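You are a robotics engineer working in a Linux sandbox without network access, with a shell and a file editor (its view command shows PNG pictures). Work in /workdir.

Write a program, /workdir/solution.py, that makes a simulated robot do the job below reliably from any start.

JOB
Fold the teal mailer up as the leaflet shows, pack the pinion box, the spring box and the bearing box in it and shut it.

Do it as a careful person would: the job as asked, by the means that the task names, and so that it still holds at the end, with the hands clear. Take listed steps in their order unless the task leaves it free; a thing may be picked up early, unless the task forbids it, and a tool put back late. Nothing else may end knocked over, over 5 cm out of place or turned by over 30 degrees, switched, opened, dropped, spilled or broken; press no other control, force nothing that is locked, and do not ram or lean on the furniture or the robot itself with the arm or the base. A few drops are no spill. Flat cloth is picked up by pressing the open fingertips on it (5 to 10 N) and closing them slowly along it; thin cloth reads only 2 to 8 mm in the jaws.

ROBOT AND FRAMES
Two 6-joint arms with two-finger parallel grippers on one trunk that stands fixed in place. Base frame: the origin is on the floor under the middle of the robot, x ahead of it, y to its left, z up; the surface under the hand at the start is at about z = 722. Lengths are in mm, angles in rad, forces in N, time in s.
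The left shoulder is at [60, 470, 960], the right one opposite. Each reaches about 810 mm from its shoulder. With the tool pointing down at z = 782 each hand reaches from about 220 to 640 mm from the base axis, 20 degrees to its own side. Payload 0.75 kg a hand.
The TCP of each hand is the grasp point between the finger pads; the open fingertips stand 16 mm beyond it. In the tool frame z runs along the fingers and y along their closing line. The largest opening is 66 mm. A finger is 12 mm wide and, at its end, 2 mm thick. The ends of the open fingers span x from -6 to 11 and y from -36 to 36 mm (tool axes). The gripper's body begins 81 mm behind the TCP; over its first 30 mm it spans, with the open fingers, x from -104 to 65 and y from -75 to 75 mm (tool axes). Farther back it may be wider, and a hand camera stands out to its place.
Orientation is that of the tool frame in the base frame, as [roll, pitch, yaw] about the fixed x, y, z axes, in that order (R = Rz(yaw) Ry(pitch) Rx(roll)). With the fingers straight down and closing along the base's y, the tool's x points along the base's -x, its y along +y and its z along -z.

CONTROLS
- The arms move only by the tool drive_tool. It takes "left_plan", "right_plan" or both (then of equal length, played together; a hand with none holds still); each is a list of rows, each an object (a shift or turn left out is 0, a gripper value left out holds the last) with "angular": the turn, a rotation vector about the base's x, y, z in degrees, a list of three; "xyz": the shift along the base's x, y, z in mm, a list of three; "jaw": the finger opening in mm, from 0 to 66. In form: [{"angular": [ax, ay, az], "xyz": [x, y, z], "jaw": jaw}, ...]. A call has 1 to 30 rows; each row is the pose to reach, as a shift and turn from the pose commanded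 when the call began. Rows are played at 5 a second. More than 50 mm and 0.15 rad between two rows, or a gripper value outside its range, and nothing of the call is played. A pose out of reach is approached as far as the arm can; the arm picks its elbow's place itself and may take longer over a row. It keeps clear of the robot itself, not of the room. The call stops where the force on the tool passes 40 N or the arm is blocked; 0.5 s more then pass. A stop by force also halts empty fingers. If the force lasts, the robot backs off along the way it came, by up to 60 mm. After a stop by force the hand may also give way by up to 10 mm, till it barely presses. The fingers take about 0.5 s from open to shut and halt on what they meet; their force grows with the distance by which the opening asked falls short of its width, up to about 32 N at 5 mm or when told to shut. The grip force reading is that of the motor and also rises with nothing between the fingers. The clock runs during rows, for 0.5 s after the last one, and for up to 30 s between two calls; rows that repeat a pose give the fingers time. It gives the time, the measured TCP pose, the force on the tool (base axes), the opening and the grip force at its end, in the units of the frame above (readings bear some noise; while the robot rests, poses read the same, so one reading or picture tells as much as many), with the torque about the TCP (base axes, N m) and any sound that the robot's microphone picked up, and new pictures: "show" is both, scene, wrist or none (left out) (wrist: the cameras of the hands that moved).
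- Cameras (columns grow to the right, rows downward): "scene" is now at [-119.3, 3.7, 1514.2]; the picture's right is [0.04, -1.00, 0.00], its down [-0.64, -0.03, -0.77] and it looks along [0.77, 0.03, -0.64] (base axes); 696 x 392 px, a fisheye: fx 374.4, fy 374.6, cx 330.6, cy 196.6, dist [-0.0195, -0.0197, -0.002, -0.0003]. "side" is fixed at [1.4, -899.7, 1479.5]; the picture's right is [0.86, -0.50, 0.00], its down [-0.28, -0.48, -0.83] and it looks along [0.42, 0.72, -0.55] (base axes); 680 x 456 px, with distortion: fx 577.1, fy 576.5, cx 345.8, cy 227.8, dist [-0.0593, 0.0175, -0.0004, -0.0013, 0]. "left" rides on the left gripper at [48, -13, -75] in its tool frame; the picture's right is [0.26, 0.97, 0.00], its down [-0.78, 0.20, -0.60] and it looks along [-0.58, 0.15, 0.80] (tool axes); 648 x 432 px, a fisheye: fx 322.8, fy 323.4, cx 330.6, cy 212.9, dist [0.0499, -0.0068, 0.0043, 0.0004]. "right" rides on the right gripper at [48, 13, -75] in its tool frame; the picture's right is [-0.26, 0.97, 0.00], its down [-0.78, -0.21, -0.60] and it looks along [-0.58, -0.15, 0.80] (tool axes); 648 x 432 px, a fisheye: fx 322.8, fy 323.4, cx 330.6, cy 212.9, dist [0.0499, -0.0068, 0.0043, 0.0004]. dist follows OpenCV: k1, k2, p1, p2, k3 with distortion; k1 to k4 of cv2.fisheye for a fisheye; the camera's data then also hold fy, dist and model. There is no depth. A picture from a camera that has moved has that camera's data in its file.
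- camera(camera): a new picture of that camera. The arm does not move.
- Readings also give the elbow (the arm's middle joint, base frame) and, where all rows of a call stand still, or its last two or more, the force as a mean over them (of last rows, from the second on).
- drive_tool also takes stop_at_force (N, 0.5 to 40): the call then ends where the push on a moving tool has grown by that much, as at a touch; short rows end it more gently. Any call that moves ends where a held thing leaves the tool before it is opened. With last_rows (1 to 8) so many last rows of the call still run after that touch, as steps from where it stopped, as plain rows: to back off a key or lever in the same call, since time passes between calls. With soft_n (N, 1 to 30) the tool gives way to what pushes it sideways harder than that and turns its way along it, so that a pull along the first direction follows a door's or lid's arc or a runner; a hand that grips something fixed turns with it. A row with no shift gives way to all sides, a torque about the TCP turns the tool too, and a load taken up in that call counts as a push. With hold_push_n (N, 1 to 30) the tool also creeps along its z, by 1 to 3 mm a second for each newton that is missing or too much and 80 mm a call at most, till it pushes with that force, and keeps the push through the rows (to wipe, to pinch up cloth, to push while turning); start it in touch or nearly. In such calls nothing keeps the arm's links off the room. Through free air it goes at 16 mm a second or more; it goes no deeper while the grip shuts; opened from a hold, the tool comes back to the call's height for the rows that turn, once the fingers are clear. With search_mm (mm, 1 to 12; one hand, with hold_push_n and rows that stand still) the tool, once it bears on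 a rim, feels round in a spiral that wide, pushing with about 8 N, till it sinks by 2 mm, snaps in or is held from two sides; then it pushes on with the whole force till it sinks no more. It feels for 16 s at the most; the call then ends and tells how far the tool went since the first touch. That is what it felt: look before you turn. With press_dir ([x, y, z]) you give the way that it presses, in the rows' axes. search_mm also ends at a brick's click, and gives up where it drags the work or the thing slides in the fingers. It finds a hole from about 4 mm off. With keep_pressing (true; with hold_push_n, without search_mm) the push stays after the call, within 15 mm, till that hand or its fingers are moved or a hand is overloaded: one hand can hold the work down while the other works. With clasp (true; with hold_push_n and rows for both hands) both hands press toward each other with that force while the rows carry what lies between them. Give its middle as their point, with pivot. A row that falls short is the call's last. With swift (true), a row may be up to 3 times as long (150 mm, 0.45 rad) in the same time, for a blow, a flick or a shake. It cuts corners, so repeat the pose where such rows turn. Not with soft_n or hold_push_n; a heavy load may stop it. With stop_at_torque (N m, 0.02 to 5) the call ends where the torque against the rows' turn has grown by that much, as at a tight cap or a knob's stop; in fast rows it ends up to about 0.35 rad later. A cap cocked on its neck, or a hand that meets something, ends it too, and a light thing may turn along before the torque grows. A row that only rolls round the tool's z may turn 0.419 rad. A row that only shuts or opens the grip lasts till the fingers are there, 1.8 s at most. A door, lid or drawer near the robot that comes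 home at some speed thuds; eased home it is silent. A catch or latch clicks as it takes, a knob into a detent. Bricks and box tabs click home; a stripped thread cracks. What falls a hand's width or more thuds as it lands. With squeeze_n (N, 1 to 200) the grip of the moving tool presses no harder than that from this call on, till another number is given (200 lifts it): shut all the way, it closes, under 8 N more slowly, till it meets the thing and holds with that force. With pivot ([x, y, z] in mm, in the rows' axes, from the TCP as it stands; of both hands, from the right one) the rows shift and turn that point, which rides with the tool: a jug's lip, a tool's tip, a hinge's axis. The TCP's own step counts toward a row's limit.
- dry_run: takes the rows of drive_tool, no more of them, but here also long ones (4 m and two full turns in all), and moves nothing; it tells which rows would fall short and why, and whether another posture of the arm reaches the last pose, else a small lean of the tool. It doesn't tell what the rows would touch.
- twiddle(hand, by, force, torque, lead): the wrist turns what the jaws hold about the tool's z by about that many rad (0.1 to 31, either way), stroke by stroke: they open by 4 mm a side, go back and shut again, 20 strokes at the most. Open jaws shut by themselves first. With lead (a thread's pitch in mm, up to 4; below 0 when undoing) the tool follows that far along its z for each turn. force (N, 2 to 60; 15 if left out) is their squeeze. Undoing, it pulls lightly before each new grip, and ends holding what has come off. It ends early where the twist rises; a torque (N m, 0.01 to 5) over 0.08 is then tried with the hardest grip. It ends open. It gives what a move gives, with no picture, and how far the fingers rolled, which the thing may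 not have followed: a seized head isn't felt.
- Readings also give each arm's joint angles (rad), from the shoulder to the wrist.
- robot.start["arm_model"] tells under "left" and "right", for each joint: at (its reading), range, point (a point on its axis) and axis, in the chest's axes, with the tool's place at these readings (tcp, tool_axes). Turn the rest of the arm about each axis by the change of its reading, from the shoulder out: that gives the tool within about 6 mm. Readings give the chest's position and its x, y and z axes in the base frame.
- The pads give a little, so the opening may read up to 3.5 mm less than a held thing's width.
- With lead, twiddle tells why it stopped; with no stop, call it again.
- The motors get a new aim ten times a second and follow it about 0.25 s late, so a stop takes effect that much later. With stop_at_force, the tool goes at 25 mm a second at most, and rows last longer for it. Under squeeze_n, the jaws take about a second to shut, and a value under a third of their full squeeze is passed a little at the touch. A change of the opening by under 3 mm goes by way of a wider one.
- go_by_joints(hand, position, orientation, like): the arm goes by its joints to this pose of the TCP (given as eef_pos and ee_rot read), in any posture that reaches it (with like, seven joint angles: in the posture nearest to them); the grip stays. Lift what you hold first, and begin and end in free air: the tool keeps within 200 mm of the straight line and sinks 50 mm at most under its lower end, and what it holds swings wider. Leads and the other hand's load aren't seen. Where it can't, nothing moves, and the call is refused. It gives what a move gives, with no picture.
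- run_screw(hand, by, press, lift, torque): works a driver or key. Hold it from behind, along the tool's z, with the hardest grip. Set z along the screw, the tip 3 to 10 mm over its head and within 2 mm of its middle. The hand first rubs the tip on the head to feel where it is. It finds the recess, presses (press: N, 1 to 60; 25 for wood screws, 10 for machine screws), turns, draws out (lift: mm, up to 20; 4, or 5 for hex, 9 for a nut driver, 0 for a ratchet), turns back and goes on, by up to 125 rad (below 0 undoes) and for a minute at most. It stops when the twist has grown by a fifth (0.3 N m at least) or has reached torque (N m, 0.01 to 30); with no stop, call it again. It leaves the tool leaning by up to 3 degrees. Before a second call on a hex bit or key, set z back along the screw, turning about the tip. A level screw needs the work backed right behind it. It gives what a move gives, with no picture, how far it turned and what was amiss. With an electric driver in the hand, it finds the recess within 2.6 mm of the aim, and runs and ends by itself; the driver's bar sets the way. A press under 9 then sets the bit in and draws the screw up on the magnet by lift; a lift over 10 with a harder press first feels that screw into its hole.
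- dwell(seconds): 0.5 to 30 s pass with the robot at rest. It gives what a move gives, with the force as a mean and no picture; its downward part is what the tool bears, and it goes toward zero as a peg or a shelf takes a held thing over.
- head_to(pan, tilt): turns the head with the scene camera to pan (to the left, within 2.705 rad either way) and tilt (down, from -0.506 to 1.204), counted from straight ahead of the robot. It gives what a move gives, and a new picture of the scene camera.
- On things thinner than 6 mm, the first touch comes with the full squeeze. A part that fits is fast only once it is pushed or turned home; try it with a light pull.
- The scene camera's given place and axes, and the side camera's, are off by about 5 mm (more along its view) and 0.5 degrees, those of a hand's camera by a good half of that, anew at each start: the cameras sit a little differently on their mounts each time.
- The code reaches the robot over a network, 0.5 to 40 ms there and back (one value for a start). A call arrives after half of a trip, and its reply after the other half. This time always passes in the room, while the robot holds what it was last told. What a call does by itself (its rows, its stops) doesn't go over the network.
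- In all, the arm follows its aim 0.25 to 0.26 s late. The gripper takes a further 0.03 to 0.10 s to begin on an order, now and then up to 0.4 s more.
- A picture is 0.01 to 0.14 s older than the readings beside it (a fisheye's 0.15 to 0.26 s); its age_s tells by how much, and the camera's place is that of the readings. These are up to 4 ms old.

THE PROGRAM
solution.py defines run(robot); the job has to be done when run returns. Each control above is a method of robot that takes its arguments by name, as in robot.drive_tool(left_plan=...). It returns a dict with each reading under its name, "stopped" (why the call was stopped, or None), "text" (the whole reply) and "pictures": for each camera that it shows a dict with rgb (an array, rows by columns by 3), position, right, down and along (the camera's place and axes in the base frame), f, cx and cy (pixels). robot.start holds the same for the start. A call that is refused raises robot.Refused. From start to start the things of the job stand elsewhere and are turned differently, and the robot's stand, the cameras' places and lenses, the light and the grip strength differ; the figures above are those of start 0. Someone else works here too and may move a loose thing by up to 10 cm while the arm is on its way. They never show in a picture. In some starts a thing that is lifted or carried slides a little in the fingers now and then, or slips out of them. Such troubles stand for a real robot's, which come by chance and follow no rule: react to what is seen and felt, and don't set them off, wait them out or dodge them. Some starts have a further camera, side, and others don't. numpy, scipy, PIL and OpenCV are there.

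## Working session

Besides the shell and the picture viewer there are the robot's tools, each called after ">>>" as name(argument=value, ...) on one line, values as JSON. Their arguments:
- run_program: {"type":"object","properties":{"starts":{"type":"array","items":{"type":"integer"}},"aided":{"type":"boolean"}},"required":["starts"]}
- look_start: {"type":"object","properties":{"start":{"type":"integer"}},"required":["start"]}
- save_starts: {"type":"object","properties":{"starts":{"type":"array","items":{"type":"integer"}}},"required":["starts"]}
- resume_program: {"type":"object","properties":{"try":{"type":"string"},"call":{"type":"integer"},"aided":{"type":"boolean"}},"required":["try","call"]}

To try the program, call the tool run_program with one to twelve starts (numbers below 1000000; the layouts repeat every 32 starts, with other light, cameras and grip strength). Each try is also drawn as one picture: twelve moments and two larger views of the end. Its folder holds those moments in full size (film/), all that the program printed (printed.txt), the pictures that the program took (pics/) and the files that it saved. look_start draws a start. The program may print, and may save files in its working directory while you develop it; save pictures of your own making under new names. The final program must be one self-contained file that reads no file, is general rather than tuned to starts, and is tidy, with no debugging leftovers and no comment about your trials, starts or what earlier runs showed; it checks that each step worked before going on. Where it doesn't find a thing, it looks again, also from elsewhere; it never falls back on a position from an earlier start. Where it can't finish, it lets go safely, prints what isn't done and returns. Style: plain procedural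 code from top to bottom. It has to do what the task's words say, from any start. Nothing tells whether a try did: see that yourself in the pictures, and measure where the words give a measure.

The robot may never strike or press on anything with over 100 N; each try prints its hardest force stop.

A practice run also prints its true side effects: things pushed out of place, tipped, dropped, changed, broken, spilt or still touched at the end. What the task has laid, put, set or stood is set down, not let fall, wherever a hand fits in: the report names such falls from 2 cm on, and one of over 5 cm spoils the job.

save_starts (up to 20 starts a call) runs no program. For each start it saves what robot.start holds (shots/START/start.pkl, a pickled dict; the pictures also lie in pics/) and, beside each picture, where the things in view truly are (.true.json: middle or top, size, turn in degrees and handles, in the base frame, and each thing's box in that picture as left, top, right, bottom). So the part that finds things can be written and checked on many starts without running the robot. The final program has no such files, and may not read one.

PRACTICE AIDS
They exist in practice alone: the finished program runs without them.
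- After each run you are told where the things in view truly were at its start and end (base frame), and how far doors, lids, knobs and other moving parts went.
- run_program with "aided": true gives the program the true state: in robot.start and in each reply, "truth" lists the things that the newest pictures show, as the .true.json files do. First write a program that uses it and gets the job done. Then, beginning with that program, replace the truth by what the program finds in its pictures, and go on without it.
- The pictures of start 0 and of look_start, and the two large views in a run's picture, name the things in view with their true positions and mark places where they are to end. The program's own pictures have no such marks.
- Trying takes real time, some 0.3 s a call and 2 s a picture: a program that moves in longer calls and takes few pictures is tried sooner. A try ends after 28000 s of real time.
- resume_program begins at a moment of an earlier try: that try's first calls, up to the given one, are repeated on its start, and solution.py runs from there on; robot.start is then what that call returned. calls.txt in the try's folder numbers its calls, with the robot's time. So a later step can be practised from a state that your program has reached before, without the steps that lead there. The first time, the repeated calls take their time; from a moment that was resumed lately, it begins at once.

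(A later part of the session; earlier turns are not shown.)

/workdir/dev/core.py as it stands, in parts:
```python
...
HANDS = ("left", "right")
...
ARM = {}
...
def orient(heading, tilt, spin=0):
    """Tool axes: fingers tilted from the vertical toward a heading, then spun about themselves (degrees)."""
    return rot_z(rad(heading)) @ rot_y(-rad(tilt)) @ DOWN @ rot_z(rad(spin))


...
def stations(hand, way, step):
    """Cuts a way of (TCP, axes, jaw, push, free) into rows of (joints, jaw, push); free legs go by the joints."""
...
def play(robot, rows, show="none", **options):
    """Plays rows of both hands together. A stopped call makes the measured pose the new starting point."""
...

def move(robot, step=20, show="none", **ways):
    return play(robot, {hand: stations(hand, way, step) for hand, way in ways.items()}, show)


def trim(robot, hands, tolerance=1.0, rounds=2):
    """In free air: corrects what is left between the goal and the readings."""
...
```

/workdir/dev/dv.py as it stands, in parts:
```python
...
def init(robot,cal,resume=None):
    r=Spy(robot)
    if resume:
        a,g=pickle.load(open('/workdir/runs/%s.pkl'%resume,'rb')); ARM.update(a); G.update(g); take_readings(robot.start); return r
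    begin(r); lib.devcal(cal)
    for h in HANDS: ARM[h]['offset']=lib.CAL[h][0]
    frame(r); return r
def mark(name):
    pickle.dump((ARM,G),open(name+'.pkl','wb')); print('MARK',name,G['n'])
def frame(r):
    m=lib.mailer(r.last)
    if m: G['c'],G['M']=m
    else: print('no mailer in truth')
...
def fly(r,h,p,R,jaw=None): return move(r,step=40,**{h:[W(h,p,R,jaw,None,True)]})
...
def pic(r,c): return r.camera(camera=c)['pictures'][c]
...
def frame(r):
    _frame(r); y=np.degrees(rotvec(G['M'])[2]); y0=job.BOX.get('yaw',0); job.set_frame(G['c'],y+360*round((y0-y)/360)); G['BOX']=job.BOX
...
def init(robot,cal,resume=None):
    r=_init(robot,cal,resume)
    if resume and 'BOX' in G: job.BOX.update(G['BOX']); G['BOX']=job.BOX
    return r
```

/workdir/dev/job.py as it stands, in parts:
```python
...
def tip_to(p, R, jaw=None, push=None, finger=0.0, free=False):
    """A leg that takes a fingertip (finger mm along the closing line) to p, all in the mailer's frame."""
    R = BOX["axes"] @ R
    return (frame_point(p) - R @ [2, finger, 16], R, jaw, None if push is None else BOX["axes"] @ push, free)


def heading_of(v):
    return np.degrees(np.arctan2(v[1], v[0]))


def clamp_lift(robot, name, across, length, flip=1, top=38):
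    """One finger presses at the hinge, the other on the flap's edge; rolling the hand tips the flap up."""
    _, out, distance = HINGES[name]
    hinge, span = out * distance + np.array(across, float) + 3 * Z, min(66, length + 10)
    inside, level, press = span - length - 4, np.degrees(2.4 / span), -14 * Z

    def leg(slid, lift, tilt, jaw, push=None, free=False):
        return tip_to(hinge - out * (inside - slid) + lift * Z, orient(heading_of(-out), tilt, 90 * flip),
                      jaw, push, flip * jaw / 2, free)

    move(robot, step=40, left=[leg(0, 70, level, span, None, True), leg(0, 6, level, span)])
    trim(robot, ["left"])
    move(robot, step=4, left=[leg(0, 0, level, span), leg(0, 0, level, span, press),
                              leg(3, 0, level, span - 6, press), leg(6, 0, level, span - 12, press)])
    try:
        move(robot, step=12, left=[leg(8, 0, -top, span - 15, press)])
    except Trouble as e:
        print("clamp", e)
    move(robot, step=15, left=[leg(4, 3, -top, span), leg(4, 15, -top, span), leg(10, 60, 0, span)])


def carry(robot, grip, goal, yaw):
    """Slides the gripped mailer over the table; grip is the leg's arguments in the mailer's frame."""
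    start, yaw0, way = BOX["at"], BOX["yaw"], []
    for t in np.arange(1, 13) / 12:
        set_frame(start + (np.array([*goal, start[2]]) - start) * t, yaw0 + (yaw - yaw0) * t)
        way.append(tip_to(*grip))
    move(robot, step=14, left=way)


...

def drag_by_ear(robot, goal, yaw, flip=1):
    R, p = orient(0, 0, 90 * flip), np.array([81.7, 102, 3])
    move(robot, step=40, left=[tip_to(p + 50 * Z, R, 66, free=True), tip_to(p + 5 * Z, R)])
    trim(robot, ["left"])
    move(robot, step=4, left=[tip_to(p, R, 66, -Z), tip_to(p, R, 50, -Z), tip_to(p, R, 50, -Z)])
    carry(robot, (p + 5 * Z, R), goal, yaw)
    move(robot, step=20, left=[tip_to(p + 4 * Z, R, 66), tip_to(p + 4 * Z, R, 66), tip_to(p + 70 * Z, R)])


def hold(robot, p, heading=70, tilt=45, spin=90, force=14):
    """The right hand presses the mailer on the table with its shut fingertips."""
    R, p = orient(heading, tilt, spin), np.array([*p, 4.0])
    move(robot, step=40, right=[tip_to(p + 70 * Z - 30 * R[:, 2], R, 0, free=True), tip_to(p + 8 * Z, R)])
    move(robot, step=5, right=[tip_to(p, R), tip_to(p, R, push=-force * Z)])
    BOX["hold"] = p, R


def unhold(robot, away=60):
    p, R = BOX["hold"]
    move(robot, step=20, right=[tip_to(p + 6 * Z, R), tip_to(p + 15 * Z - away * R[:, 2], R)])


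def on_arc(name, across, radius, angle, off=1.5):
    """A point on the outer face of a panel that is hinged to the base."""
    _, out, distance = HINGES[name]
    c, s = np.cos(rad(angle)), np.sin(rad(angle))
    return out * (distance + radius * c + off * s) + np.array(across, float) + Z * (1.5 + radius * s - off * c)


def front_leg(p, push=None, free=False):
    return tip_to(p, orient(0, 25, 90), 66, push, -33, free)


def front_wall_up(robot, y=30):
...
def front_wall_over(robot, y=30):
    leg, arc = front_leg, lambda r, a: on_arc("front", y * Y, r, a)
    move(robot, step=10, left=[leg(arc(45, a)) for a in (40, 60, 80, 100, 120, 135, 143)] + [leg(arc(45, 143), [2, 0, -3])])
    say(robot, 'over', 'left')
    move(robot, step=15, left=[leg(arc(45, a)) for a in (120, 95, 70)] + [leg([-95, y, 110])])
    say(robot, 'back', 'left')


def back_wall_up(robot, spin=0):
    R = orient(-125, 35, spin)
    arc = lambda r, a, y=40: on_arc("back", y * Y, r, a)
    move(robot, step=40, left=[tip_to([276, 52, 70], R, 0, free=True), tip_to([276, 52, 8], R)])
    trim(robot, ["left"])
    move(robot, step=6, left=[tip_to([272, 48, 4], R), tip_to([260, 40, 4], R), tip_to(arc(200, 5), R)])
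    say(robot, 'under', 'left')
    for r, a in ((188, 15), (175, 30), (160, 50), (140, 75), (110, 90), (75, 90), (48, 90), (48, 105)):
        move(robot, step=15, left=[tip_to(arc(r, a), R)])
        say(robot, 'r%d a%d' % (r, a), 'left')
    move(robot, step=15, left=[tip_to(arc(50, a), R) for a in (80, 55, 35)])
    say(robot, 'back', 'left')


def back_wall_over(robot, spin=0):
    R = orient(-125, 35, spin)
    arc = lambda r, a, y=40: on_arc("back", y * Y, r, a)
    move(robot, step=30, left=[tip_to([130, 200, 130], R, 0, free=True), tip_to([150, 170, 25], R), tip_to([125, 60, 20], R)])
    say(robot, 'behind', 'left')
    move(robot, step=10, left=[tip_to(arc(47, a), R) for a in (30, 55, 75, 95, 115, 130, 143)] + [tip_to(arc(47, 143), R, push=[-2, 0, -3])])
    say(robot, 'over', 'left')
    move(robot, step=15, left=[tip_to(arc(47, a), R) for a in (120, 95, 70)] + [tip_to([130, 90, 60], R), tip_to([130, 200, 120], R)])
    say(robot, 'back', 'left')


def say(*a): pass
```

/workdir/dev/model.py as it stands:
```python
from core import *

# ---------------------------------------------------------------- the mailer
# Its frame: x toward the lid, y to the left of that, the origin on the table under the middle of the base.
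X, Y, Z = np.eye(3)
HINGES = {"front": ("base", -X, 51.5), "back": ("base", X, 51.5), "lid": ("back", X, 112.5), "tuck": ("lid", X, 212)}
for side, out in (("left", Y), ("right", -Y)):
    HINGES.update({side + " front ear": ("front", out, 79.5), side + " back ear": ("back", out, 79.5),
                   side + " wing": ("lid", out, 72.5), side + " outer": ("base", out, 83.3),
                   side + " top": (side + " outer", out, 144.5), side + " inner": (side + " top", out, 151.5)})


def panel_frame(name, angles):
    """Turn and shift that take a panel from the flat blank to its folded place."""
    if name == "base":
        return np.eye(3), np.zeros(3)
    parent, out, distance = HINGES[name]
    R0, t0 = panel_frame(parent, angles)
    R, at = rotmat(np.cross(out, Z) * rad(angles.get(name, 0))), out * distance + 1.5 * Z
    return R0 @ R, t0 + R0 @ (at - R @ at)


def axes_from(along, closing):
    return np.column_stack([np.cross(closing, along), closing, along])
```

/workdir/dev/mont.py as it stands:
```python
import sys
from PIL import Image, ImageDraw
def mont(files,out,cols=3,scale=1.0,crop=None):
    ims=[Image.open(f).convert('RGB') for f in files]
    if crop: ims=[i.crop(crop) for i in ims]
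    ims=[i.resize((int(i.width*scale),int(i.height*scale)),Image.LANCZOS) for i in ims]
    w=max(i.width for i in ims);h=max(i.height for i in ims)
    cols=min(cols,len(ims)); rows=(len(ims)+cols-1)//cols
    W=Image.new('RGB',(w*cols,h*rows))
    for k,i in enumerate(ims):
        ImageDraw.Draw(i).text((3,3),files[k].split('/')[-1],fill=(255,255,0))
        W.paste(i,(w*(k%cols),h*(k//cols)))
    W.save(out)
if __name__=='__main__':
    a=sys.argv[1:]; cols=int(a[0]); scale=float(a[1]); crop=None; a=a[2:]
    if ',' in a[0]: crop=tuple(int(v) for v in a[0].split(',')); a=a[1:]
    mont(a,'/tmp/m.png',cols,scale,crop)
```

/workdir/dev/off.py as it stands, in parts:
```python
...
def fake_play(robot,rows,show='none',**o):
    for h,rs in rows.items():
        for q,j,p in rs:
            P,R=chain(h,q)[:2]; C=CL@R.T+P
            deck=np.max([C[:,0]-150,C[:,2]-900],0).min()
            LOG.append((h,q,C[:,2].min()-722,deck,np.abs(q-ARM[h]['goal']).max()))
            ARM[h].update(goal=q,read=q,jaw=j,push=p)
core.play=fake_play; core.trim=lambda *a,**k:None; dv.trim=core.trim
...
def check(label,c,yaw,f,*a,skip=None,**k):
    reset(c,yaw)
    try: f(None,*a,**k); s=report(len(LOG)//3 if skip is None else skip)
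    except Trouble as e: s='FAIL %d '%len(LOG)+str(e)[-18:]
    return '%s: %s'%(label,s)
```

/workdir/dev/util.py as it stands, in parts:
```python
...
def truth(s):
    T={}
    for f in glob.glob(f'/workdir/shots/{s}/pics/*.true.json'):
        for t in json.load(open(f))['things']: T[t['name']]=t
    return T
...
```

View /tmp/m.png

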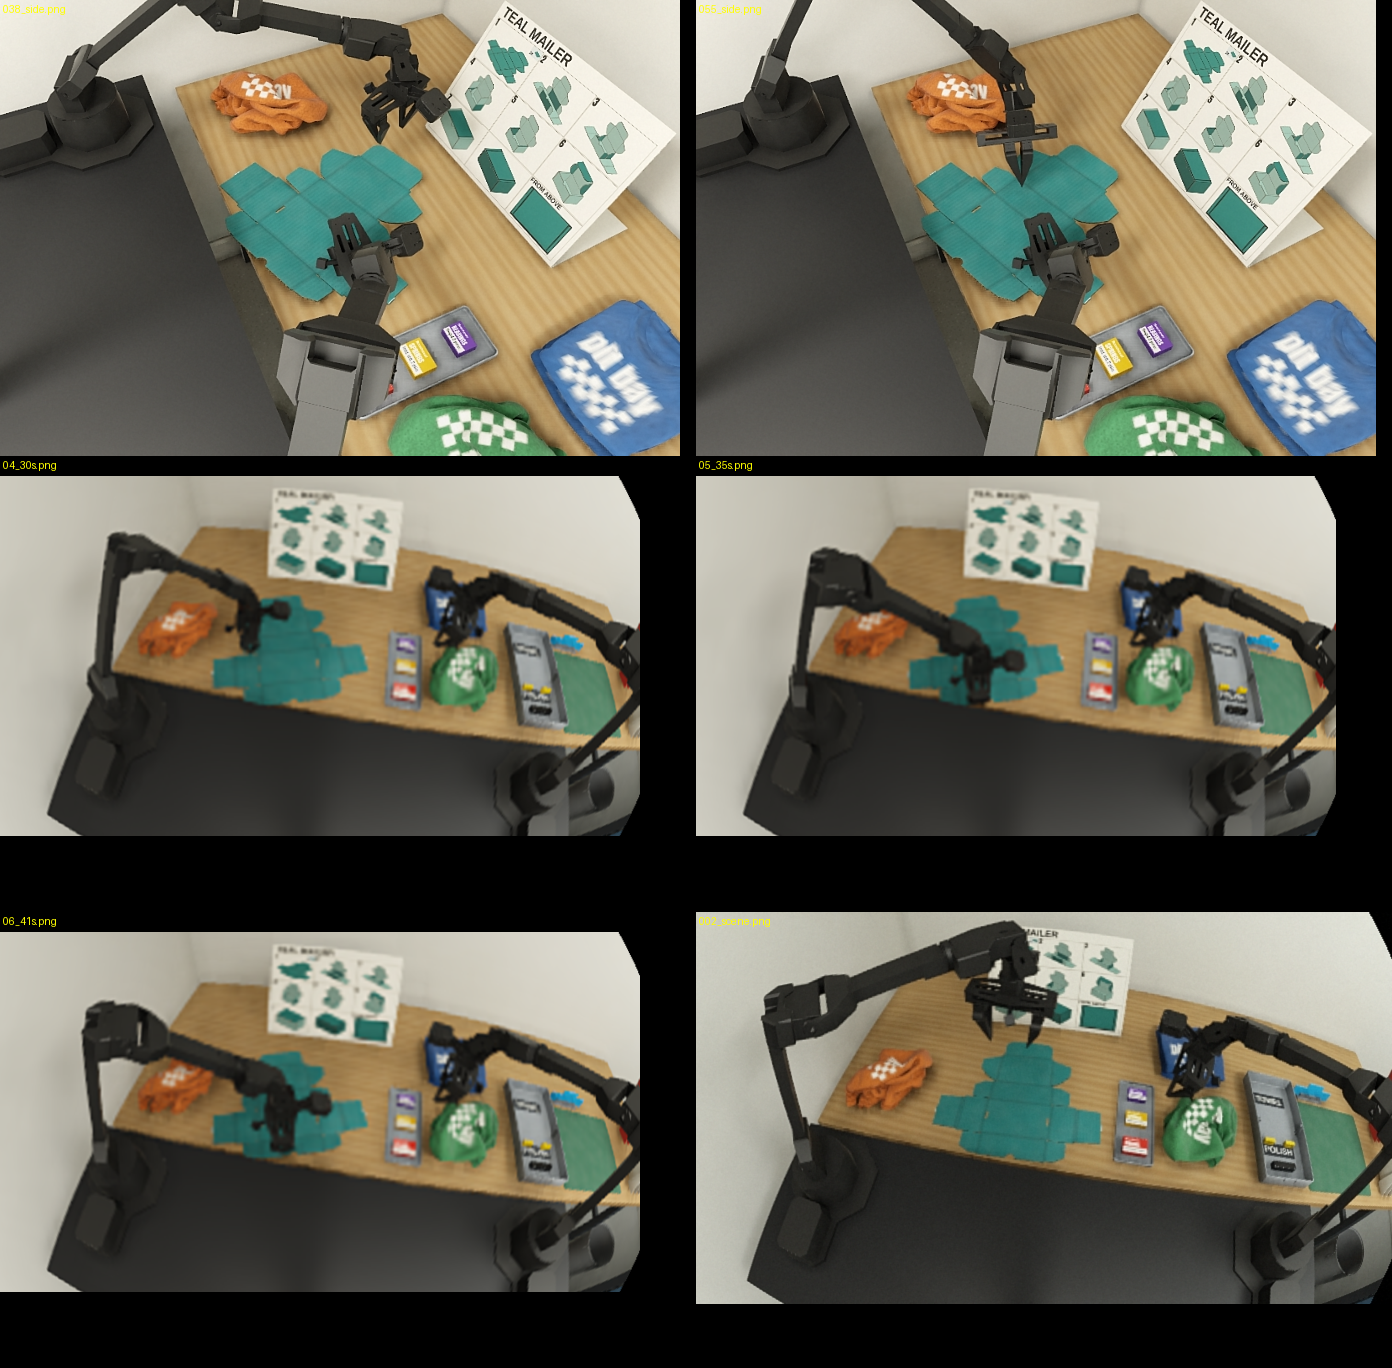

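```bash
cd /workdir; python3 - <<'E'
import re
s=open('dev/job.py').read()
a=s.index('def drag_by_ear'); b=s.index('def hold(')
s=s[:a]+'''EAR_GRIP = np.array([81.7, 102, 3])


def drag_by_ear(robot, goal, yaw, flip=1):
    R, p = orient(0, 0, 90 * flip), EAR_GRIP
    move(robot, step=40, left=[tip_to(p + 50 * Z, R, 66, free=True), tip_to(p + 5 * Z, R)])
    trim(robot, ["left"])
    move(robot, step=4, left=[tip_to(p, R, 66, -Z), tip_to(p, R, 50, -Z), tip_to(p, R, 50, -Z)])
    carry(robot, (p + 5 * Z, R), goal, yaw)


def lift_by_ear(robot, top=50, flip=1):
    def leg(angle, lift=1, jaw=None):
        turn, shift = panel_frame("back", {"back": angle})
        return tip_to(turn @ (EAR_GRIP + lift * Z) + shift, turn @ orient(0, 0, 90 * flip), jaw)

    move(robot, step=10, left=[leg(a) for a in np.linspace(0, top, 6)])
    say(robot, 'lifted', 'left')
    move(robot, step=12, left=[leg(top * 0.7), leg(top * 0.45), leg(top * 0.45, 2, 66), leg(top * 0.45, 2, 66), leg(top * 0.45, 70)])
    say(robot, 'let go', 'left')


'''+s[b:]
a=s.index('def back_wall_up'); b=s.index('def back_wall_over')
s=s[:a]+'''def back_wall_up(robot, spin=0):
    R = orient(-120, 40, spin)
    arc = lambda r, a, y=50: on_arc("back", y * Y, r, a)
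    move(robot, step=40, left=[tip_to(arc(205, 35, 125), R, 0, free=True), tip_to(arc(205, 6, 110), R), tip_to(arc(185, 8), R)])
    say(robot, 'under', 'left')
    for r, a in ((183, 20), (180, 35), (175, 50), (165, 70), (140, 88), (100, 92), (70, 92), (48, 92), (48, 98)):
        move(robot, step=15, left=[tip_to(arc(r, a), R)])
        say(robot, 'r%d a%d' % (r, a), 'left')
    move(robot, step=15, left=[tip_to(arc(50, a), R) for a in (80, 55, 35)])
    say(robot, 'back', 'left')


'''+s[b:]
open('dev/job.py','w').write(s)
E
cat > /tmp/t.py <<'E'
import sys; sys.path.insert(0,'/workdir/dev')
from off import *
from job import *
for c,y in (((360,150),20),((360,200),20),((340,110),20),((360,150),0)):
    for f in (1,-1):
        def op(r):
            drag_by_ear(r,c,y,f); lift_by_ear(r,50,f)
        print(c,y,check('ear %d'%f,c,y,op))
    for sp in (0,90,-90,180): print(c,y,check('back %d'%sp,c,y,back_wall_up,sp))
E
python3 /tmp/t.py
```

```text
(360, 150) 20 ear 1: lim0.61 q5 0.47 tab29 deck40 dq0.30
(360, 150) 20 ear -1: FAIL 36 h [394. 273. 751.]
(360, 150) 20 back 0: lim0.25 q5 0.80 tab53 deck170 dq0.12
(360, 150) 20 back 90: lim0.26 q5 0.80 tab45 deck131 dq0.11
(360, 150) 20 back -90: lim0.24 q5 0.81 tab50 deck183 dq0.06
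(360, 150) 20 back 180: lim0.25 q5 0.80 tab35 deck170 dq0.06
(360, 200) 20 ear 1: lim0.65 q5 0.38 tab29 deck40 dq0.37
(360, 200) 20 ear -1: FAIL 36 h [394. 323. 751.]
(360, 200) 20 back 0: lim0.25 q5 0.85 tab53 deck170 dq0.12
(360, 200) 20 back 90: lim0.25 q5 0.85 tab45 deck131 dq0.11
(360, 200) 20 back -90: lim0.25 q5 0.85 tab50 deck183 dq0.06
(360, 200) 20 back 180: lim0.25 q5 0.85 tab35 deck170 dq0.06
(340, 110) 20 ear 1: lim0.58 q5 0.53 tab29 deck20 dq0.25
(340, 110) 20 ear -1: FAIL 36 h [376. 234. 749.]
(340, 110) 20 back 0: lim0.30 q5 0.74 tab53 deck150 dq0.12
(340, 110) 20 back 90: lim0.23 q5 0.74 tab45 deck111 dq0.11
(340, 110) 20 back -90: lim0.29 q5 0.74 tab50 deck163 dq0.06
(340, 110) 20 back 180: lim0.29 q5 0.74 tab35 deck150 dq0.06
(360, 150) 0 ear 1: lim0.55 q5 0.33 tab29 deck68 dq0.51
(360, 150) 0 ear -1: FAIL 33 h [431. 254. 753.]
(360, 150) 0 back 0: FAIL 0 h [596. 278. 821.]
(360, 150) 0 back 90: FAIL 0 h [595. 280. 820.]
(360, 150) 0 back -90: FAIL 0 h [599. 278. 820.]
(360, 150) 0 back 180: FAIL 0 h [598. 280. 819.]
```

```bash
cd /workdir; cat > solution.py <<'E'
import sys; sys.path.insert(0,'/workdir/dev')
from dv import *
from job import *
from dv import say
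def run(robot):
    r=init(robot,7); h='left'
    fly(r,'right',[0,-330,200],orient(70,20,0)); r.head_to(pan=0.2,tilt=0.95); frame(r)
    clamp_lift(r,'left back ear',[77,0,0],49.5); say(r,'ear',h); frame(r)
    drag_by_ear(r,(360,150),20); say(r,'dragged',h); mark('a')
    hold(r,(0,-72),72,45,90); say(r,'hold')
    lift_by_ear(r); frame(r); mark('b'); pic(r,'side')
    back_wall_up(r,-90); pic(r,'side'); mark('c')
E
```

```text
(no output)
```

>>> run_program(starts=[7], aided=true)

```text
start 7: the program ran to its end; ended at 57 s after 31 calls; force stops 0; side effects: mailer is still touched; mailer lid is still touched; mailer left dust is still touched; picture: runs/021_start7/film.png
truly, at the start (base frame, mm): teal mailer middle [361.0, 133.0, 723.0], turned -87.0 degrees; pinion box middle [329.0, -163.0, 734.0], turned -90.0 degrees; teal mailer inside top [365.0, 134.0, 725.0], turned -87.0 degrees; spring box middle [409.0, -164.0, 734.0], turned -90.0 degrees; bearing box middle [487.0, -165.0, 734.0], turned -90.0 degrees; order tray middle [409.0, -164.0, 728.0], turned -90.0 degrees; teal mailer right inner wall middle [372.0, -47.0, 723.0], turned to -0.0 degrees (shut 90.0, open 0.0); green club t-shirt middle [417.0, -344.0, 748.0], its own corners (two of the hem, then the upper outer ends) [[523.0, -395.0, 724.0], [429.0, -300.0, 724.0], [426.0, -331.0, 728.0], [461.0, -433.0, 723.0]], the middle of its top edge [351.0, -328.0, 726.0], 22% lying open; teal mailer right wall top middle [370.0, -14.0, 723.0], turned to -0.0 degrees (shut 90.0, open 0.0); teal mailer right outer wall middle [368.0, 20.0, 723.0], turned to -0.0 degrees (shut 90.0, open 0.0); teal mailer front wall middle [280.0, 129.0, 723.0], turned to 0.0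 degrees (shut 90.0, open 0.0); teal mailer right back ear middle [448.0, 36.0, 723.0], turned to 0.0 degrees (shut 90.0, open 0.0); teal mailer right front ear middle [287.0, 27.0, 723.0], turned to -0.0 degrees (shut 90.0, open 0.0); teal mailer left front ear middle [275.0, 231.0, 723.0], turned to -0.0 degrees (shut 90.0, open 0.0); teal mailer back wall middle [443.0, 138.0, 723.0], turned to -0.0 degrees (shut 90.0, open 0.0); teal mailer left outer wall middle [355.0, 247.0, 723.0], turned to -0.0 degrees (shut 90.0, open 0.0)
truly, at the end (base frame, mm): teal mailer middle [359.0, 155.0, 723.0], turned -71.0 degrees; pinion box middle [329.0, -163.0, 734.0], turned -90.0 degrees; teal mailer inside top [363.0, 156.0, 725.0], turned -71.0 degrees; spring box middle [409.0, -164.0, 734.0], turned -90.0 degrees; bearing box middle [487.0, -165.0, 734.0], turned -90.0 degrees; teal mailer right outer wall middle [396.0, 46.0, 724.0], turned to 0.9 degrees (shut 90.0, open 0.0); teal mailer left lid wing middle [414.0, 272.0, 807.0], turned to 5.8 degrees (shut 90.0, open 0.0); teal mailer right wall top middle [406.0, 14.0, 724.0], turned to 0.2 degrees (shut 90.0, open 0.0); teal mailer left back ear middle [395.0, 274.0, 745.0], turned to 14.6 degrees (shut 90.0, open 0.0); teal mailer lid middle [446.0, 184.0, 808.0], turned to 65.7 degrees (shut 90.0, open 0.0); teal mailer back wall middle [432.0, 179.0, 741.0], turned to 35.2 degrees (shut 90.0, open 0.0); teal mailer right back ear middle [463.0, 81.0, 741.0], turned to 1.4 degrees (shut 90.0, open 0.0); teal mailer right front ear middle [316.0, 32.0, 724.0], turned to 1.4 degrees (shut 90.0, open 0.0); teal mailer right inner wall middle [417.0, -17.0, 725.0], turned to 0.1 degrees (shut 90.0, open 0.0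); teal mailer right lid wing middle [476.0, 94.0, 808.0], turned to 1.1 degrees (shut 90.0, open 0.0); teal mailer front wall middle [282.0, 129.0, 724.0], turned to 0.2 degrees (shut 90.0, open 0.0)
truly, parts that move: teal mailer right inner wall turns from 90 (shut) to 0 (open) degrees: -0 at the start, -0 to 0.1 on the way, 0.1 at the end; teal mailer right wall top turns from 90 (shut) to 0 (open) degrees: -0 at the start, -0 to 0.2 on the way, 0.2 at the end; teal mailer right outer wall turns from 90 (shut) to 0 (open) degrees: -0 at the start, -0 to 2 on the way, 0.9 at the end; teal mailer front wall turns from 90 (shut) to 0 (open) degrees: 0 at the start, 0 to 0.2 on the way, 0.2 at the end; teal mailer right back ear turns from 90 (shut) to 0 (open) degrees: 0 at the start, 0 to 1.5 on the way, 1.4 at the end; teal mailer right front ear turns from 90 (shut) to 0 (open) degrees: -0 at the start, -0 to 1.5 on the way, 1.4 at the end; teal mailer left front ear turns from 90 (shut) to 0 (open) degrees: -0 at the start, -0 to -0 on the way, 0 at the end; teal mailer back wall turns from 90 (shut) to 0 (open) degrees: -0 at the start, -0.2 to 97.4 on the way, 35.2 at the end
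ear [ 79.4 113.5  66.3] F [ 9 -6 -4] j59 LBE=16 box(2,-2,-0) 
dragged [ 81.  100.1   7. ] F [ 6 -7 -6] j54 LBE=15 box(-2,2,-1) tilt[1]
MARK a 14
hold [  0.1 -71.8   4. ] F [-9 -8 19] j0 LBE=16 box(-1,4,-1) tilt[1]
lifted [ 68.3 102.4  25.6] F [ 1 -3  6] j54 LBE=14 BW=48 box(-2,4,0) 
let go [ 51.7 100.2  79.8] F [ 4 -7 -5] j66 LBE=15 BW=16 box(-1,4,0) 
MARK b 18
under [239.8  54.6  26.7] F [-11   7   4] j0 BW=17 box(1,-0,-1) 
r183 a20 [226.4  52.6  60.4] F [12 -4 -7] j0 lid=2 BW=27 box(1,-0,-1) 
r180 a35 [203.1  52.3 101.6] F [12 -4 -6] j0 lid=6 BW=37 box(1,-0,-1) tilt[1]
r175 a50 [171.2  53.  133.5] F [12 -3 -4] j0 ROW=2 lid=9 BW=47 box(1,-0,-2) tilt[2]
r165 a70 [118.8  54.5 157.9] F [11 -1 -2] j0 lid=10 BW=65 box(1,1,-2) tilt[1]
r140 a88 [ 62.2  50.  143.6] F [ 9 -5 -3] j0 lid=9 BW=86 box(1,1,-2) 
r100 a92 [ 53.6  51.3 101.7] F [ 4 -1  4] j0 lid=7 LBE=15 BW=93 box(1,1,-1) 
r70 a92 [53.5 51.7 71.9] F [0 2 4] j0 lid=3 LBE=15 BW=97 box(1,1,-1) 
r48 a92 [60.4 48.7 62.7] F [-7 13 26] j0 LBE=15 lid=9 BW=92 box(1,1,-1) 
r48 a98 [59.5 49.3 63.9] F [ 5  4 15] j0 LLW=2 LBE=15 lid=9 BW=93 box(1,1,-1) 
back [112.2  49.2  39.4] F [ 2  2 11] j0 LLW=6 LBE=15 lid=66 BW=35 box(1,1,-1) 
MARK c 31
```

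```bash
cd /workdir; ls runs/021_start7/pics runs/021_start7/film; python3 dev/mont.py 2 1.5 100,0,560,330 runs/021_start7/pics/0[1-9]*_side.png runs/021_start7/film/09* runs/021_start7/film/10*
```

```text
runs/021_start7/film:
00_0s.png
01_5s.png
02_11s.png
03_18s.png
04_24s.png
05_30s.png
06_30s.png
07_38s.png
08_45s.png
09_50s.png
10_57s.png
11_57s.png

runs/021_start7/pics:
000_left.json
000_left.png
000_right.json
000_right.png
000_scene.json
000_scene.png
000_side.json
000_side.png
002_scene.json
002_scene.png
024_side.json
024_side.png
039_side.json
039_side.png
```

View /tmp/m.png

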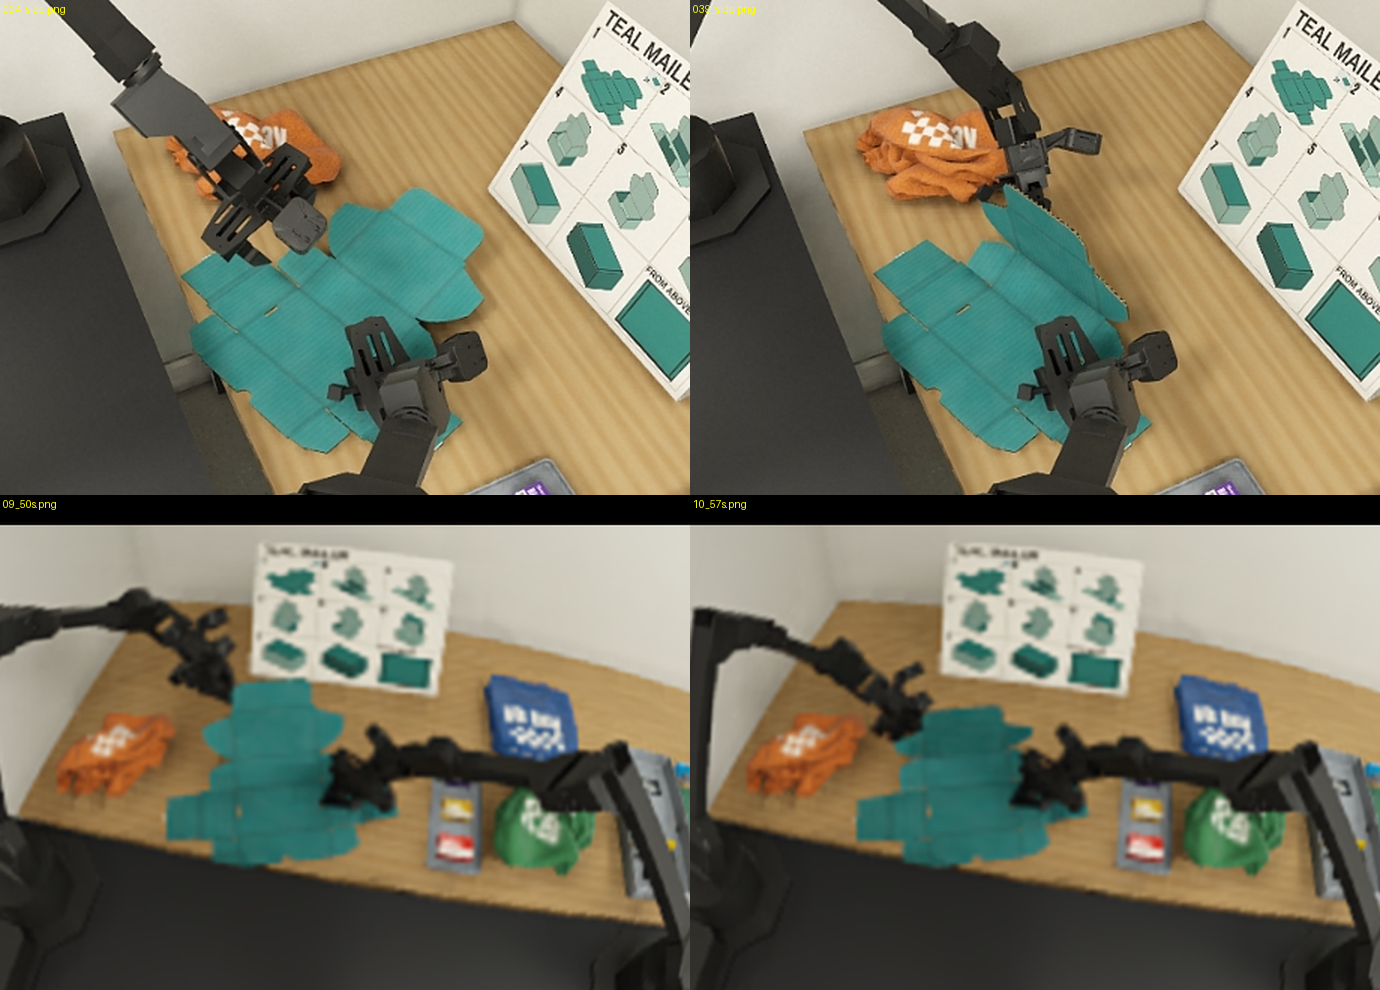

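```bash
cd /workdir; python3 - <<'E'
s=open('dev/job.py').read()
a=s.index('def back_wall_up'); b=s.index('def say(')
s=s[:a]+'''def back_leg(radius, angle, y=50, push=None, free=False):
    return tip_to(on_arc("back", y * Y, radius, angle), orient(-120, 40, -90), 0, push, 0, free)


def back_wall_up(robot):
    leg = back_leg
    move(robot, step=40, left=[leg(205, 35, 125, free=True), leg(205, 6, 110), leg(185, 8)])
    move(robot, step=22, left=[leg(r, a) for r, a in ((183, 20), (180, 35), (175, 50), (170, 65), (168, 80), (168, 100), (168, 80), (170, 60), (170, 50))])
    say(robot, 'up', 'left')


def back_wall_over(robot):
    leg = back_leg
    for a in (90, 120, 140, 152):
        move(robot, step=22, left=[leg(168, b) for b in (a - 20, a - 10, a)])
        say(robot, 'a%d' % a, 'left')
    for i in range(3):
        move(robot, step=22, left=[leg(168, a) for a in (140, 125, 140, 154)])
        say(robot, 'again', 'left')
    move(robot, step=22, left=[leg(168, a) for a in (135, 115, 95, 80, 65)] + [leg(200, 62, 130)])
    say(robot, 'back', 'left')


'''+s[b:]
open('dev/job.py','w').write(s)
E
cat > solution.py <<'E'
import sys; sys.path.insert(0,'/workdir/dev')
from dv import *
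from job import *
from dv import say
def run(robot):
    r=init(robot,7,'021_start7/b'); h='left'
    clamp_lift(r,'front',[0,30,0],61); say(r,'front',h); frame(r)
    front_wall_up(r); move(r,left=[front_leg([-125,30,20]),front_leg([-125,30,120])]); mark('a')
    back_wall_up(r); unhold(r); frame(r); hold(r,(0,-175),72,45,90); mark('b')
    back_wall_over(r); pic(r,'side'); frame(r); mark('c')
    move(r,step=40,left=[tip_to([0,200,260],orient(-60,20,0),66,free=True),front_leg([-125,30,120],free=True),front_leg([-125,30,20])])
    front_wall_over(r); pic(r,'side'); mark('d')
E
```

```text
(no output)
```

>>> resume_program(try="021_start7", call=18, aided=true)

```text
start 7: the program crashed; ended at 52 s after 7 calls; force stops 0; side effects: mailer is still touched; picture: runs/022_start7/film.png
truly, at the start (base frame, mm): teal mailer middle [361.0, 133.0, 723.0], turned -87.0 degrees; pinion box middle [329.0, -163.0, 734.0], turned -90.0 degrees; teal mailer inside top [365.0, 134.0, 725.0], turned -87.0 degrees; spring box middle [409.0, -164.0, 734.0], turned -90.0 degrees; bearing box middle [487.0, -165.0, 734.0], turned -90.0 degrees; order tray middle [409.0, -164.0, 728.0], turned -90.0 degrees; teal mailer right inner wall middle [372.0, -47.0, 723.0], turned to -0.0 degrees (shut 90.0, open 0.0); green club t-shirt middle [417.0, -344.0, 748.0], its own corners (two of the hem, then the upper outer ends) [[523.0, -395.0, 724.0], [429.0, -300.0, 724.0], [426.0, -331.0, 728.0], [461.0, -433.0, 723.0]], the middle of its top edge [351.0, -328.0, 726.0], 22% lying open; teal mailer right wall top middle [370.0, -14.0, 723.0], turned to -0.0 degrees (shut 90.0, open 0.0); teal mailer right outer wall middle [368.0, 20.0, 723.0], turned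 to -0.0 degrees (shut 90.0, open 0.0); teal mailer front wall middle [280.0, 129.0, 723.0], turned to 0.0 degrees (shut 90.0, open 0.0); teal mailer right back ear middle [448.0, 36.0, 723.0], turned to 0.0 degrees (shut 90.0, open 0.0); teal mailer right front ear middle [287.0, 27.0, 723.0], turned to -0.0 degrees (shut 90.0, open 0.0); teal mailer left front ear middle [275.0, 231.0, 723.0], turned to -0.0 degrees (shut 90.0, open 0.0); teal mailer back wall middle [443.0, 138.0, 723.0], turned to -0.0 degrees (shut 90.0, open 0.0); teal mailer left outer wall middle [355.0, 247.0, 723.0], turned to -0.0 degrees (shut 90.0, open 0.0)
truly, at the end (base frame, mm): teal mailer middle [363.0, 152.0, 723.0], turned -71.0 degrees; pinion box middle [329.0, -163.0, 734.0], turned -90.0 degrees; teal mailer inside top [367.0, 154.0, 725.0], turned -71.0 degrees; spring box middle [409.0, -164.0, 734.0], turned -90.0 degrees; bearing box middle [487.0, -165.0, 734.0], turned -90.0 degrees; teal mailer right outer wall middle [401.0, 45.0, 724.0], turned to 0.4 degrees (shut 90.0, open 0.0); teal mailer right wall top middle [412.0, 13.0, 724.0], turned to 0.1 degrees (shut 90.0, open 0.0); teal mailer right back ear middle [472.0, 81.0, 732.0], turned to 1.3 degrees (shut 90.0, open 0.0); teal mailer right front ear middle [321.0, 29.0, 726.0], turned to 1.3 degrees (shut 90.0, open 0.0); teal mailer front wall middle [286.0, 126.0, 726.0], turned to 4.2 degrees (shut 90.0, open 0.0); teal mailer right inner wall middle [423.0, -19.0, 724.0], turned to 0.1 degrees (shut 90.0, open 0.0); teal mailer left front ear middle [254.0, 223.0, 726.0], turned to 0.0 degrees (shut 90.0, open 0.0); teal mailer back wall middle [440.0, 179.0, 732.0], turned to 16.1 degrees (shut 90.0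, open 0.0); teal mailer left outer wall middle [326.0, 260.0, 724.0], turned to 0.0 degrees (shut 90.0, open 0.0); teal mailer right lid wing middle [544.0, 115.0, 755.0], turned to 1.1 degrees (shut 90.0, open 0.0); teal mailer left wall top middle [315.0, 292.0, 724.0], turned to 0.1 degrees (shut 90.0, open 0.0)
truly, parts that move: teal mailer right inner wall turns from 90 (shut) to 0 (open) degrees: -0 at the start, -0 to 0.1 on the way, 0.1 at the end; teal mailer right wall top turns from 90 (shut) to 0 (open) degrees: -0 at the start, -0 to 0.2 on the way, 0.1 at the end; teal mailer right outer wall turns from 90 (shut) to 0 (open) degrees: -0 at the start, -0 to 1.4 on the way, 0.4 at the end; teal mailer front wall turns from 90 (shut) to 0 (open) degrees: 0 at the start, 0 to 4.8 on the way, 4.2 at the end; teal mailer right back ear turns from 90 (shut) to 0 (open) degrees: 0 at the start, 0 to 1.5 on the way, 1.3 at the end; teal mailer right front ear turns from 90 (shut) to 0 (open) degrees: -0 at the start, -0 to 1.4 on the way, 1.3 at the end; teal mailer left front ear turns from 90 (shut) to 0 (open) degrees: -0 at the start, -0 to -0 on the way, 0 at the end; teal mailer back wall turns from 90 (shut) to 0 (open) degrees: -0 at the start, -0.2 to 48.5 on the way, 16.1 at the end
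clamp stopped in row 7 (left hand): the held thing left the tool; the commanded pose is now the measured one
front [-93.2  25.8  71.3] F [ 3 -9 -4] j66 FW=4 BW=16 box(4,-4,-1) 
Traceback (most recent call last):
  File "solution.py", line 8, in run
    front_wall_up(r); move(r,left=[front_leg([-125,30,20]),front_leg([-125,30,120])]); mark('a')
    ~~~~~~~~~~~~~^^^
  File "/workdir/dev/job.py", line 102, in front_wall_up
    move(robot, step=40, left=[leg([-120, y, 60], free=True), leg([-120, y, 6])])
    ~~~~^^^^^^^^^^^^^^^^^^^^^^^^^^^^^^^^^^^^^^^^^^^^^^^^^^^^^^^^^^^^^^^^^^^^^^^^^
  File "/workdir/dev/core.py", line 190, in move
    return play(robot, {hand: stations(hand, way, step) for hand, way in ways.items()}, show)
  File "/workdir/dev/core.py", line 185, in play
    raise Trouble(reply["stopped"] or "a pose was out of reach")
core.Trouble: a pose was out of reach
```

```bash
cd /workdir; python3 - <<'E'
s=open('dev/core.py').read()
s=s.replace('''def move(robot, step=20, show="none", **ways):
    return play(robot, {hand: stations(hand, way, step) for hand, way in ways.items()}, show)''','''def move(robot, step=20, left=None, right=None, **options):
    ways = {hand: way for hand, way in zip(HANDS, (left, right)) if way}
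    return play(robot, {hand: stations(hand, way, step) for hand, way in ways.items()}, **options)''')
open('dev/core.py','w').write(s)
s=open('dev/job.py').read()
a=s.index('def clamp_lift'); b=s.index('def carry')
s=s[:a]+'''def clamp_lift(robot, name, across, length, flip=1, top=38, force=18, squeeze=10, low=2.4, gap=2.5):
    """One finger presses at the hinge, the other on the flap's edge; rolling the hand tips the flap up."""
    _, out, distance = HINGES[name]
    hinge, span = out * distance + np.array(across, float) + 3 * Z, min(66, length + 10)
    inside, level, press = span - length - gap, np.degrees(low / span), -force * Z

    def leg(lift, tilt, jaw, width, push=None, free=False):
        return tip_to(hinge - out * inside + lift * Z, orient(heading_of(-out), tilt, 90 * flip),
                      jaw, push, flip * width / 2, free)

    move(robot, step=40, left=[leg(70, level, span, span, None, True), leg(6, level, span, span)])
    trim(robot, ["left"])
    move(robot, step=4, left=[leg(0, level, span, span), leg(0, level, span, span, press)])
    say(robot, 'down', 'left')
    move(robot, step=4, left=[leg(0, level, span - 14, span - gap, press)] * 2, squeeze_n=squeeze)
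    say(robot, 'shut', 'left')
    width = ARM["left"]["width"]
    try:
        for t in (10, 22, top):
            move(robot, step=12, left=[leg(0, -t, span - 14, width, press)])
            say(robot, 't%d' % t, 'left')
    except Trouble as e:
        print("clamp", e)
    move(robot, step=15, left=[leg(3, -top, span, width), leg(15, -top, span, width), leg(60, 0, span, width)], squeeze_n=200)


'''+s[b:]
open('dev/job.py','w').write(s)
E
cat > solution.py <<'E'
import sys; sys.path.insert(0,'/workdir/dev')
from dv import *
from job import *
from dv import say
def run(robot):
    r=init(robot,7,'021_start7/b'); h='left'
    clamp_lift(r,'front',[0,30,0],61); say(r,'front',h); frame(r)
    for f in (1,-1):
        try:
            clamp_lift(r,'left inner',[25,0,0],59.5,f); say(r,'inner',h); frame(r); break
        except Trouble as e: print(e)
E
cat > /tmp/t.py <<'E'
import sys; sys.path.insert(0,'/workdir/dev')
from off import *
from job import *
for c,y in (((360,150),20),((360,200),20),((340,110),20),((360,150),0),((390,150),20)):
    print(c,y,check('fup',c,y,front_wall_up),check('fover',c,y,front_wall_over))
    for f in (1,-1): print('  ',check('inner%d'%f,c,y,clamp_lift,'left inner',[25,0,0],59.5,f) if 1 else '')
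E
sed -i 's/ARM\[h\].update(goal=q,read=q,jaw=j,push=p)/ARM[h].update(goal=q,read=q,jaw=j,push=p,width=j)/' dev/off.py; python3 /tmp/t.py
```

```text
(360, 150) 20 fup: lim0.66 q5 0.71 tab69 deck-3 dq0.07 fover: lim0.72 q5 0.70 tab97 deck22 dq0.05
   inner1: lim0.53 q5 0.39 tab47 deck53 dq0.19
   inner-1: lim0.52 q5 0.39 tab47 deck103 dq0.19
(360, 200) 20 fup: lim0.75 q5 0.62 tab69 deck-3 dq0.09 fover: lim0.80 q5 0.60 tab97 deck22 dq0.07
   inner1: lim0.50 q5 0.35 tab47 deck53 dq0.25
   inner-1: lim0.58 q5 0.36 tab47 deck103 dq0.25
(340, 110) 20 fup: lim0.60 q5 0.80 tab69 deck-23 dq0.07 fover: lim0.66 q5 0.78 tab97 deck8 dq0.04
   inner1: lim0.50 q5 0.39 tab47 deck33 dq0.15
   inner-1: lim0.49 q5 0.40 tab47 deck83 dq0.15
(360, 150) 0 fup: lim0.76 q5 0.48 tab69 deck2 dq0.14 fover: lim0.76 q5 0.50 tab97 deck27 dq0.09
   inner1: lim0.24 q5 0.53 tab47 deck118 dq0.21
   inner-1: lim0.49 q5 0.54 tab47 deck175 dq0.21
(390, 150) 20 fup: lim0.64 q5 0.71 tab69 deck27 dq0.07 fover: lim0.68 q5 0.70 tab97 deck51 dq0.05
   inner1: lim0.48 q5 0.45 tab47 deck83 dq0.18
   inner-1: lim0.47 q5 0.45 tab47 deck133 dq0.18
```

>>> resume_program(try="021_start7", call=18, aided=true)

```text
start 7: the program ran to its end; ended at 66 s after 16 calls; force stops 1, the hardest at 40 N; side effects: mailer is still touched; picture: runs/023_start7/film.png
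truly, at the start (base frame, mm): teal mailer middle [361.0, 133.0, 723.0], turned -87.0 degrees; pinion box middle [329.0, -163.0, 734.0], turned -90.0 degrees; teal mailer inside top [365.0, 134.0, 725.0], turned -87.0 degrees; spring box middle [409.0, -164.0, 734.0], turned -90.0 degrees; bearing box middle [487.0, -165.0, 734.0], turned -90.0 degrees; order tray middle [409.0, -164.0, 728.0], turned -90.0 degrees; teal mailer right inner wall middle [372.0, -47.0, 723.0], turned to -0.0 degrees (shut 90.0, open 0.0); green club t-shirt middle [417.0, -344.0, 748.0], its own corners (two of the hem, then the upper outer ends) [[523.0, -395.0, 724.0], [429.0, -300.0, 724.0], [426.0, -331.0, 728.0], [461.0, -433.0, 723.0]], the middle of its top edge [351.0, -328.0, 726.0], 22% lying open; teal mailer right wall top middle [370.0, -14.0, 723.0], turned to -0.0 degrees (shut 90.0, open 0.0); teal mailer right outer wall middle [368.0, 20.0, 723.0], turned to -0.0 degrees (shut 90.0, open 0.0); teal mailer front wall middle [280.0, 129.0, 723.0], turned to 0.0 degrees (shut 90.0, open 0.0); teal mailer right back ear middle [448.0, 36.0, 723.0], turned to 0.0 degrees (shut 90.0, open 0.0); teal mailer right front ear middle [287.0, 27.0, 723.0], turned to -0.0 degrees (shut 90.0, open 0.0); teal mailer left front ear middle [275.0, 231.0, 723.0], turned to -0.0 degrees (shut 90.0, open 0.0); teal mailer back wall middle [443.0, 138.0, 723.0], turned to -0.0 degrees (shut 90.0, open 0.0); teal mailer left outer wall middle [355.0, 247.0, 723.0], turned to -0.0 degrees (shut 90.0, open 0.0)
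truly, at the end (base frame, mm): teal mailer middle [364.0, 149.0, 724.0], turned -71.0 degrees; pinion box middle [329.0, -163.0, 734.0], turned -90.0 degrees; teal mailer inside top [368.0, 151.0, 725.0], turned -71.0 degrees; spring box middle [409.0, -164.0, 734.0], turned -90.0 degrees; bearing box middle [487.0, -165.0, 734.0], turned -90.0 degrees; teal mailer right outer wall middle [400.0, 41.0, 724.0], turned to 0.4 degrees (shut 90.0, open 0.0); teal mailer right wall top middle [411.0, 9.0, 724.0], turned to 0.1 degrees (shut 90.0, open 0.0); teal mailer left inner wall middle [306.0, 319.0, 732.0], turned to 16.3 degrees (shut 90.0, open 0.0); teal mailer right back ear middle [472.0, 78.0, 732.0], turned to 1.3 degrees (shut 90.0, open 0.0); teal mailer right front ear middle [321.0, 26.0, 727.0], turned to 1.3 degrees (shut 90.0, open 0.0); teal mailer left wall top middle [316.0, 289.0, 724.0], turned to -0.5 degrees (shut 90.0, open 0.0); teal mailer right inner wall middle [422.0, -22.0, 724.0], turned to 0.1 degrees (shut 90.0, open 0.0); teal mailer left outer wall middle [327.0, 257.0, 724.0], turned to 0.0 degrees (shut 90.0, open 0.0); teal mailer left back ear middle [405.0, 271.0, 737.0], turned to 14.6 degrees (shut 90.0, open 0.0); teal mailer back wall middle [441.0, 175.0, 732.0], turned to 15.9 degrees (shut 90.0, open 0.0); teal mailer front wall middle [287.0, 123.0, 727.0], turned to 6.8 degrees (shut 90.0, open 0.0)
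truly, parts that move: teal mailer right inner wall turns from 90 (shut) to 0 (open) degrees: -0 at the start, -0 to 0.1 on the way, 0.1 at the end; teal mailer right wall top turns from 90 (shut) to 0 (open) degrees: -0 at the start, -0 to 0.2 on the way, 0.1 at the end; teal mailer right outer wall turns from 90 (shut) to 0 (open) degrees: -0 at the start, -0 to 0.8 on the way, 0.4 at the end; teal mailer front wall turns from 90 (shut) to 0 (open) degrees: 0 at the start, 0 to 25.4 on the way, 6.8 at the end; teal mailer right back ear turns from 90 (shut) to 0 (open) degrees: 0 at the start, 0 to 1.4 on the way, 1.3 at the end; teal mailer right front ear turns from 90 (shut) to 0 (open) degrees: -0 at the start, -0 to 1.4 on the way, 1.3 at the end; teal mailer left front ear turns from 90 (shut) to 0 (open) degrees: -0 at the start, -0 to -0 on the way, 0 at the end; teal mailer back wall turns from 90 (shut) to 0 (open) degrees: -0 at the start, -0 to 16.3 on the way, 15.9 at the end
down [-81.6  29.9   1.6] F [-2  5 23] j66 BW=16 box(0,0,-0) 
shut [-80.7  30.    1.8] F [-3  6 24] j64 BW=16 box(0,0,-0) 
t10 [-79.8  30.2   8.6] F [-3  5 26] j64 FW=13 BW=16 box(0,0,-0) 
t22 [-78.9  29.9  15.1] F [-6 11 24] j60 FW=25 BW=16 box(0,0,-0) 
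clamp stopped in row 3 (left hand): the force on the tool passed its limit at 40 N (the readings are from after the stop) (hand on the other arm); the commanded pose is now the measured one
front [-80.5  24.6  70.3] F [ 3 -9 -4] j66 FW=7 BW=16 box(3,-3,-1) 
down [ 25.7 180.8   1.4] F [-1  1 23] j66 LBE=15 BW=16 FW=7 box(0,0,0) 
shut [ 25.7 179.3   1.6] F [-4  6 21] j63 LBE=15 BW=16 FW=7 box(0,0,0) 
t10 [ 25.3 178.2   8.2] F [-6  7 26] j62 LIW=10 LWT=4 LBE=15 BW=16 FW=7 box(0,0,0) 
t22 [ 25.1 176.2  14.8] F [-5  7 25] j62 LIW=20 LWT=7 LBE=15 BW=16 FW=7 box(0,0,0) 
t38 [ 24.8 171.   21.7] F [-6  7 27] j60 LIW=42 LWT=3 LBE=15 BW=16 FW=7 box(0,0,0) 
inner [ 29.3 176.7  63.3] F [ 5 -6 -4] j66 LIW=16 LBE=15 BW=16 FW=7 box(1,-3,0)
```

```bash
cd /workdir; python3 - <<'E'
import sys; sys.path.insert(0,'dev')
from util import *
T=truth(7)
for k,v in T.items():
    if 'mailer' not in k: print(k,{a:b for a,b in v.items() if a in('centre','top','size','yaw')})
for s in range(32):
    T=truth(s); m=T['teal mailer']; t=T['order tray']
    o=[(k[:14],[round(x) for x in (v.get('centre') or v.get('top'))[:2]],[round(x) for x in v.get('size',[])][:2],round(v.get('yaw',0))) for k,v in T.items() if 'leaf' in k or 'sheet' in k or 'instr' in k or 'card' in k]
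    sh=[[round(x) for x in v['centre'][:2]] for k,v in T.items() if 'shirt' in k and v['centre'][1]>m['centre'][1]]
    print(s,[round(x) for x in m['centre'][:2]],round(m['yaw']+90),'tray',[round(x) for x in t['centre'][:2]],round(t['yaw']+90),o,sh)
E
```

```text
pinion box {'centre': [329.0, -163.0, 734.0], 'size': [62.0, 44.0, 16.0], 'yaw': -90.0}
spring box {'centre': [409.0, -164.0, 734.0], 'size': [56.0, 40.0, 16.0], 'yaw': -90.0}
bearing box {'centre': [487.0, -165.0, 734.0], 'size': [50.0, 36.0, 16.0], 'yaw': -90.0}
order tray {'centre': [409.0, -164.0, 728.0], 'size': [100.0, 250.0, 12.0], 'yaw': -90.0}
green club t-shirt {'centre': [417.0, -344.0, 748.0]}
0 [404, 142] 8 tray [446, -184] 6 [] []
1 [402, 169] -48 tray [413, -134] -5 [] []
2 [279, 189] -28 tray [375, -138] -3 [] []
3 [364, 96] 34 tray [440, -170] 0 [] []Traceback (most recent call last):
  File "<stdin>", line 7, in <module>
KeyError: 'order tray'
```

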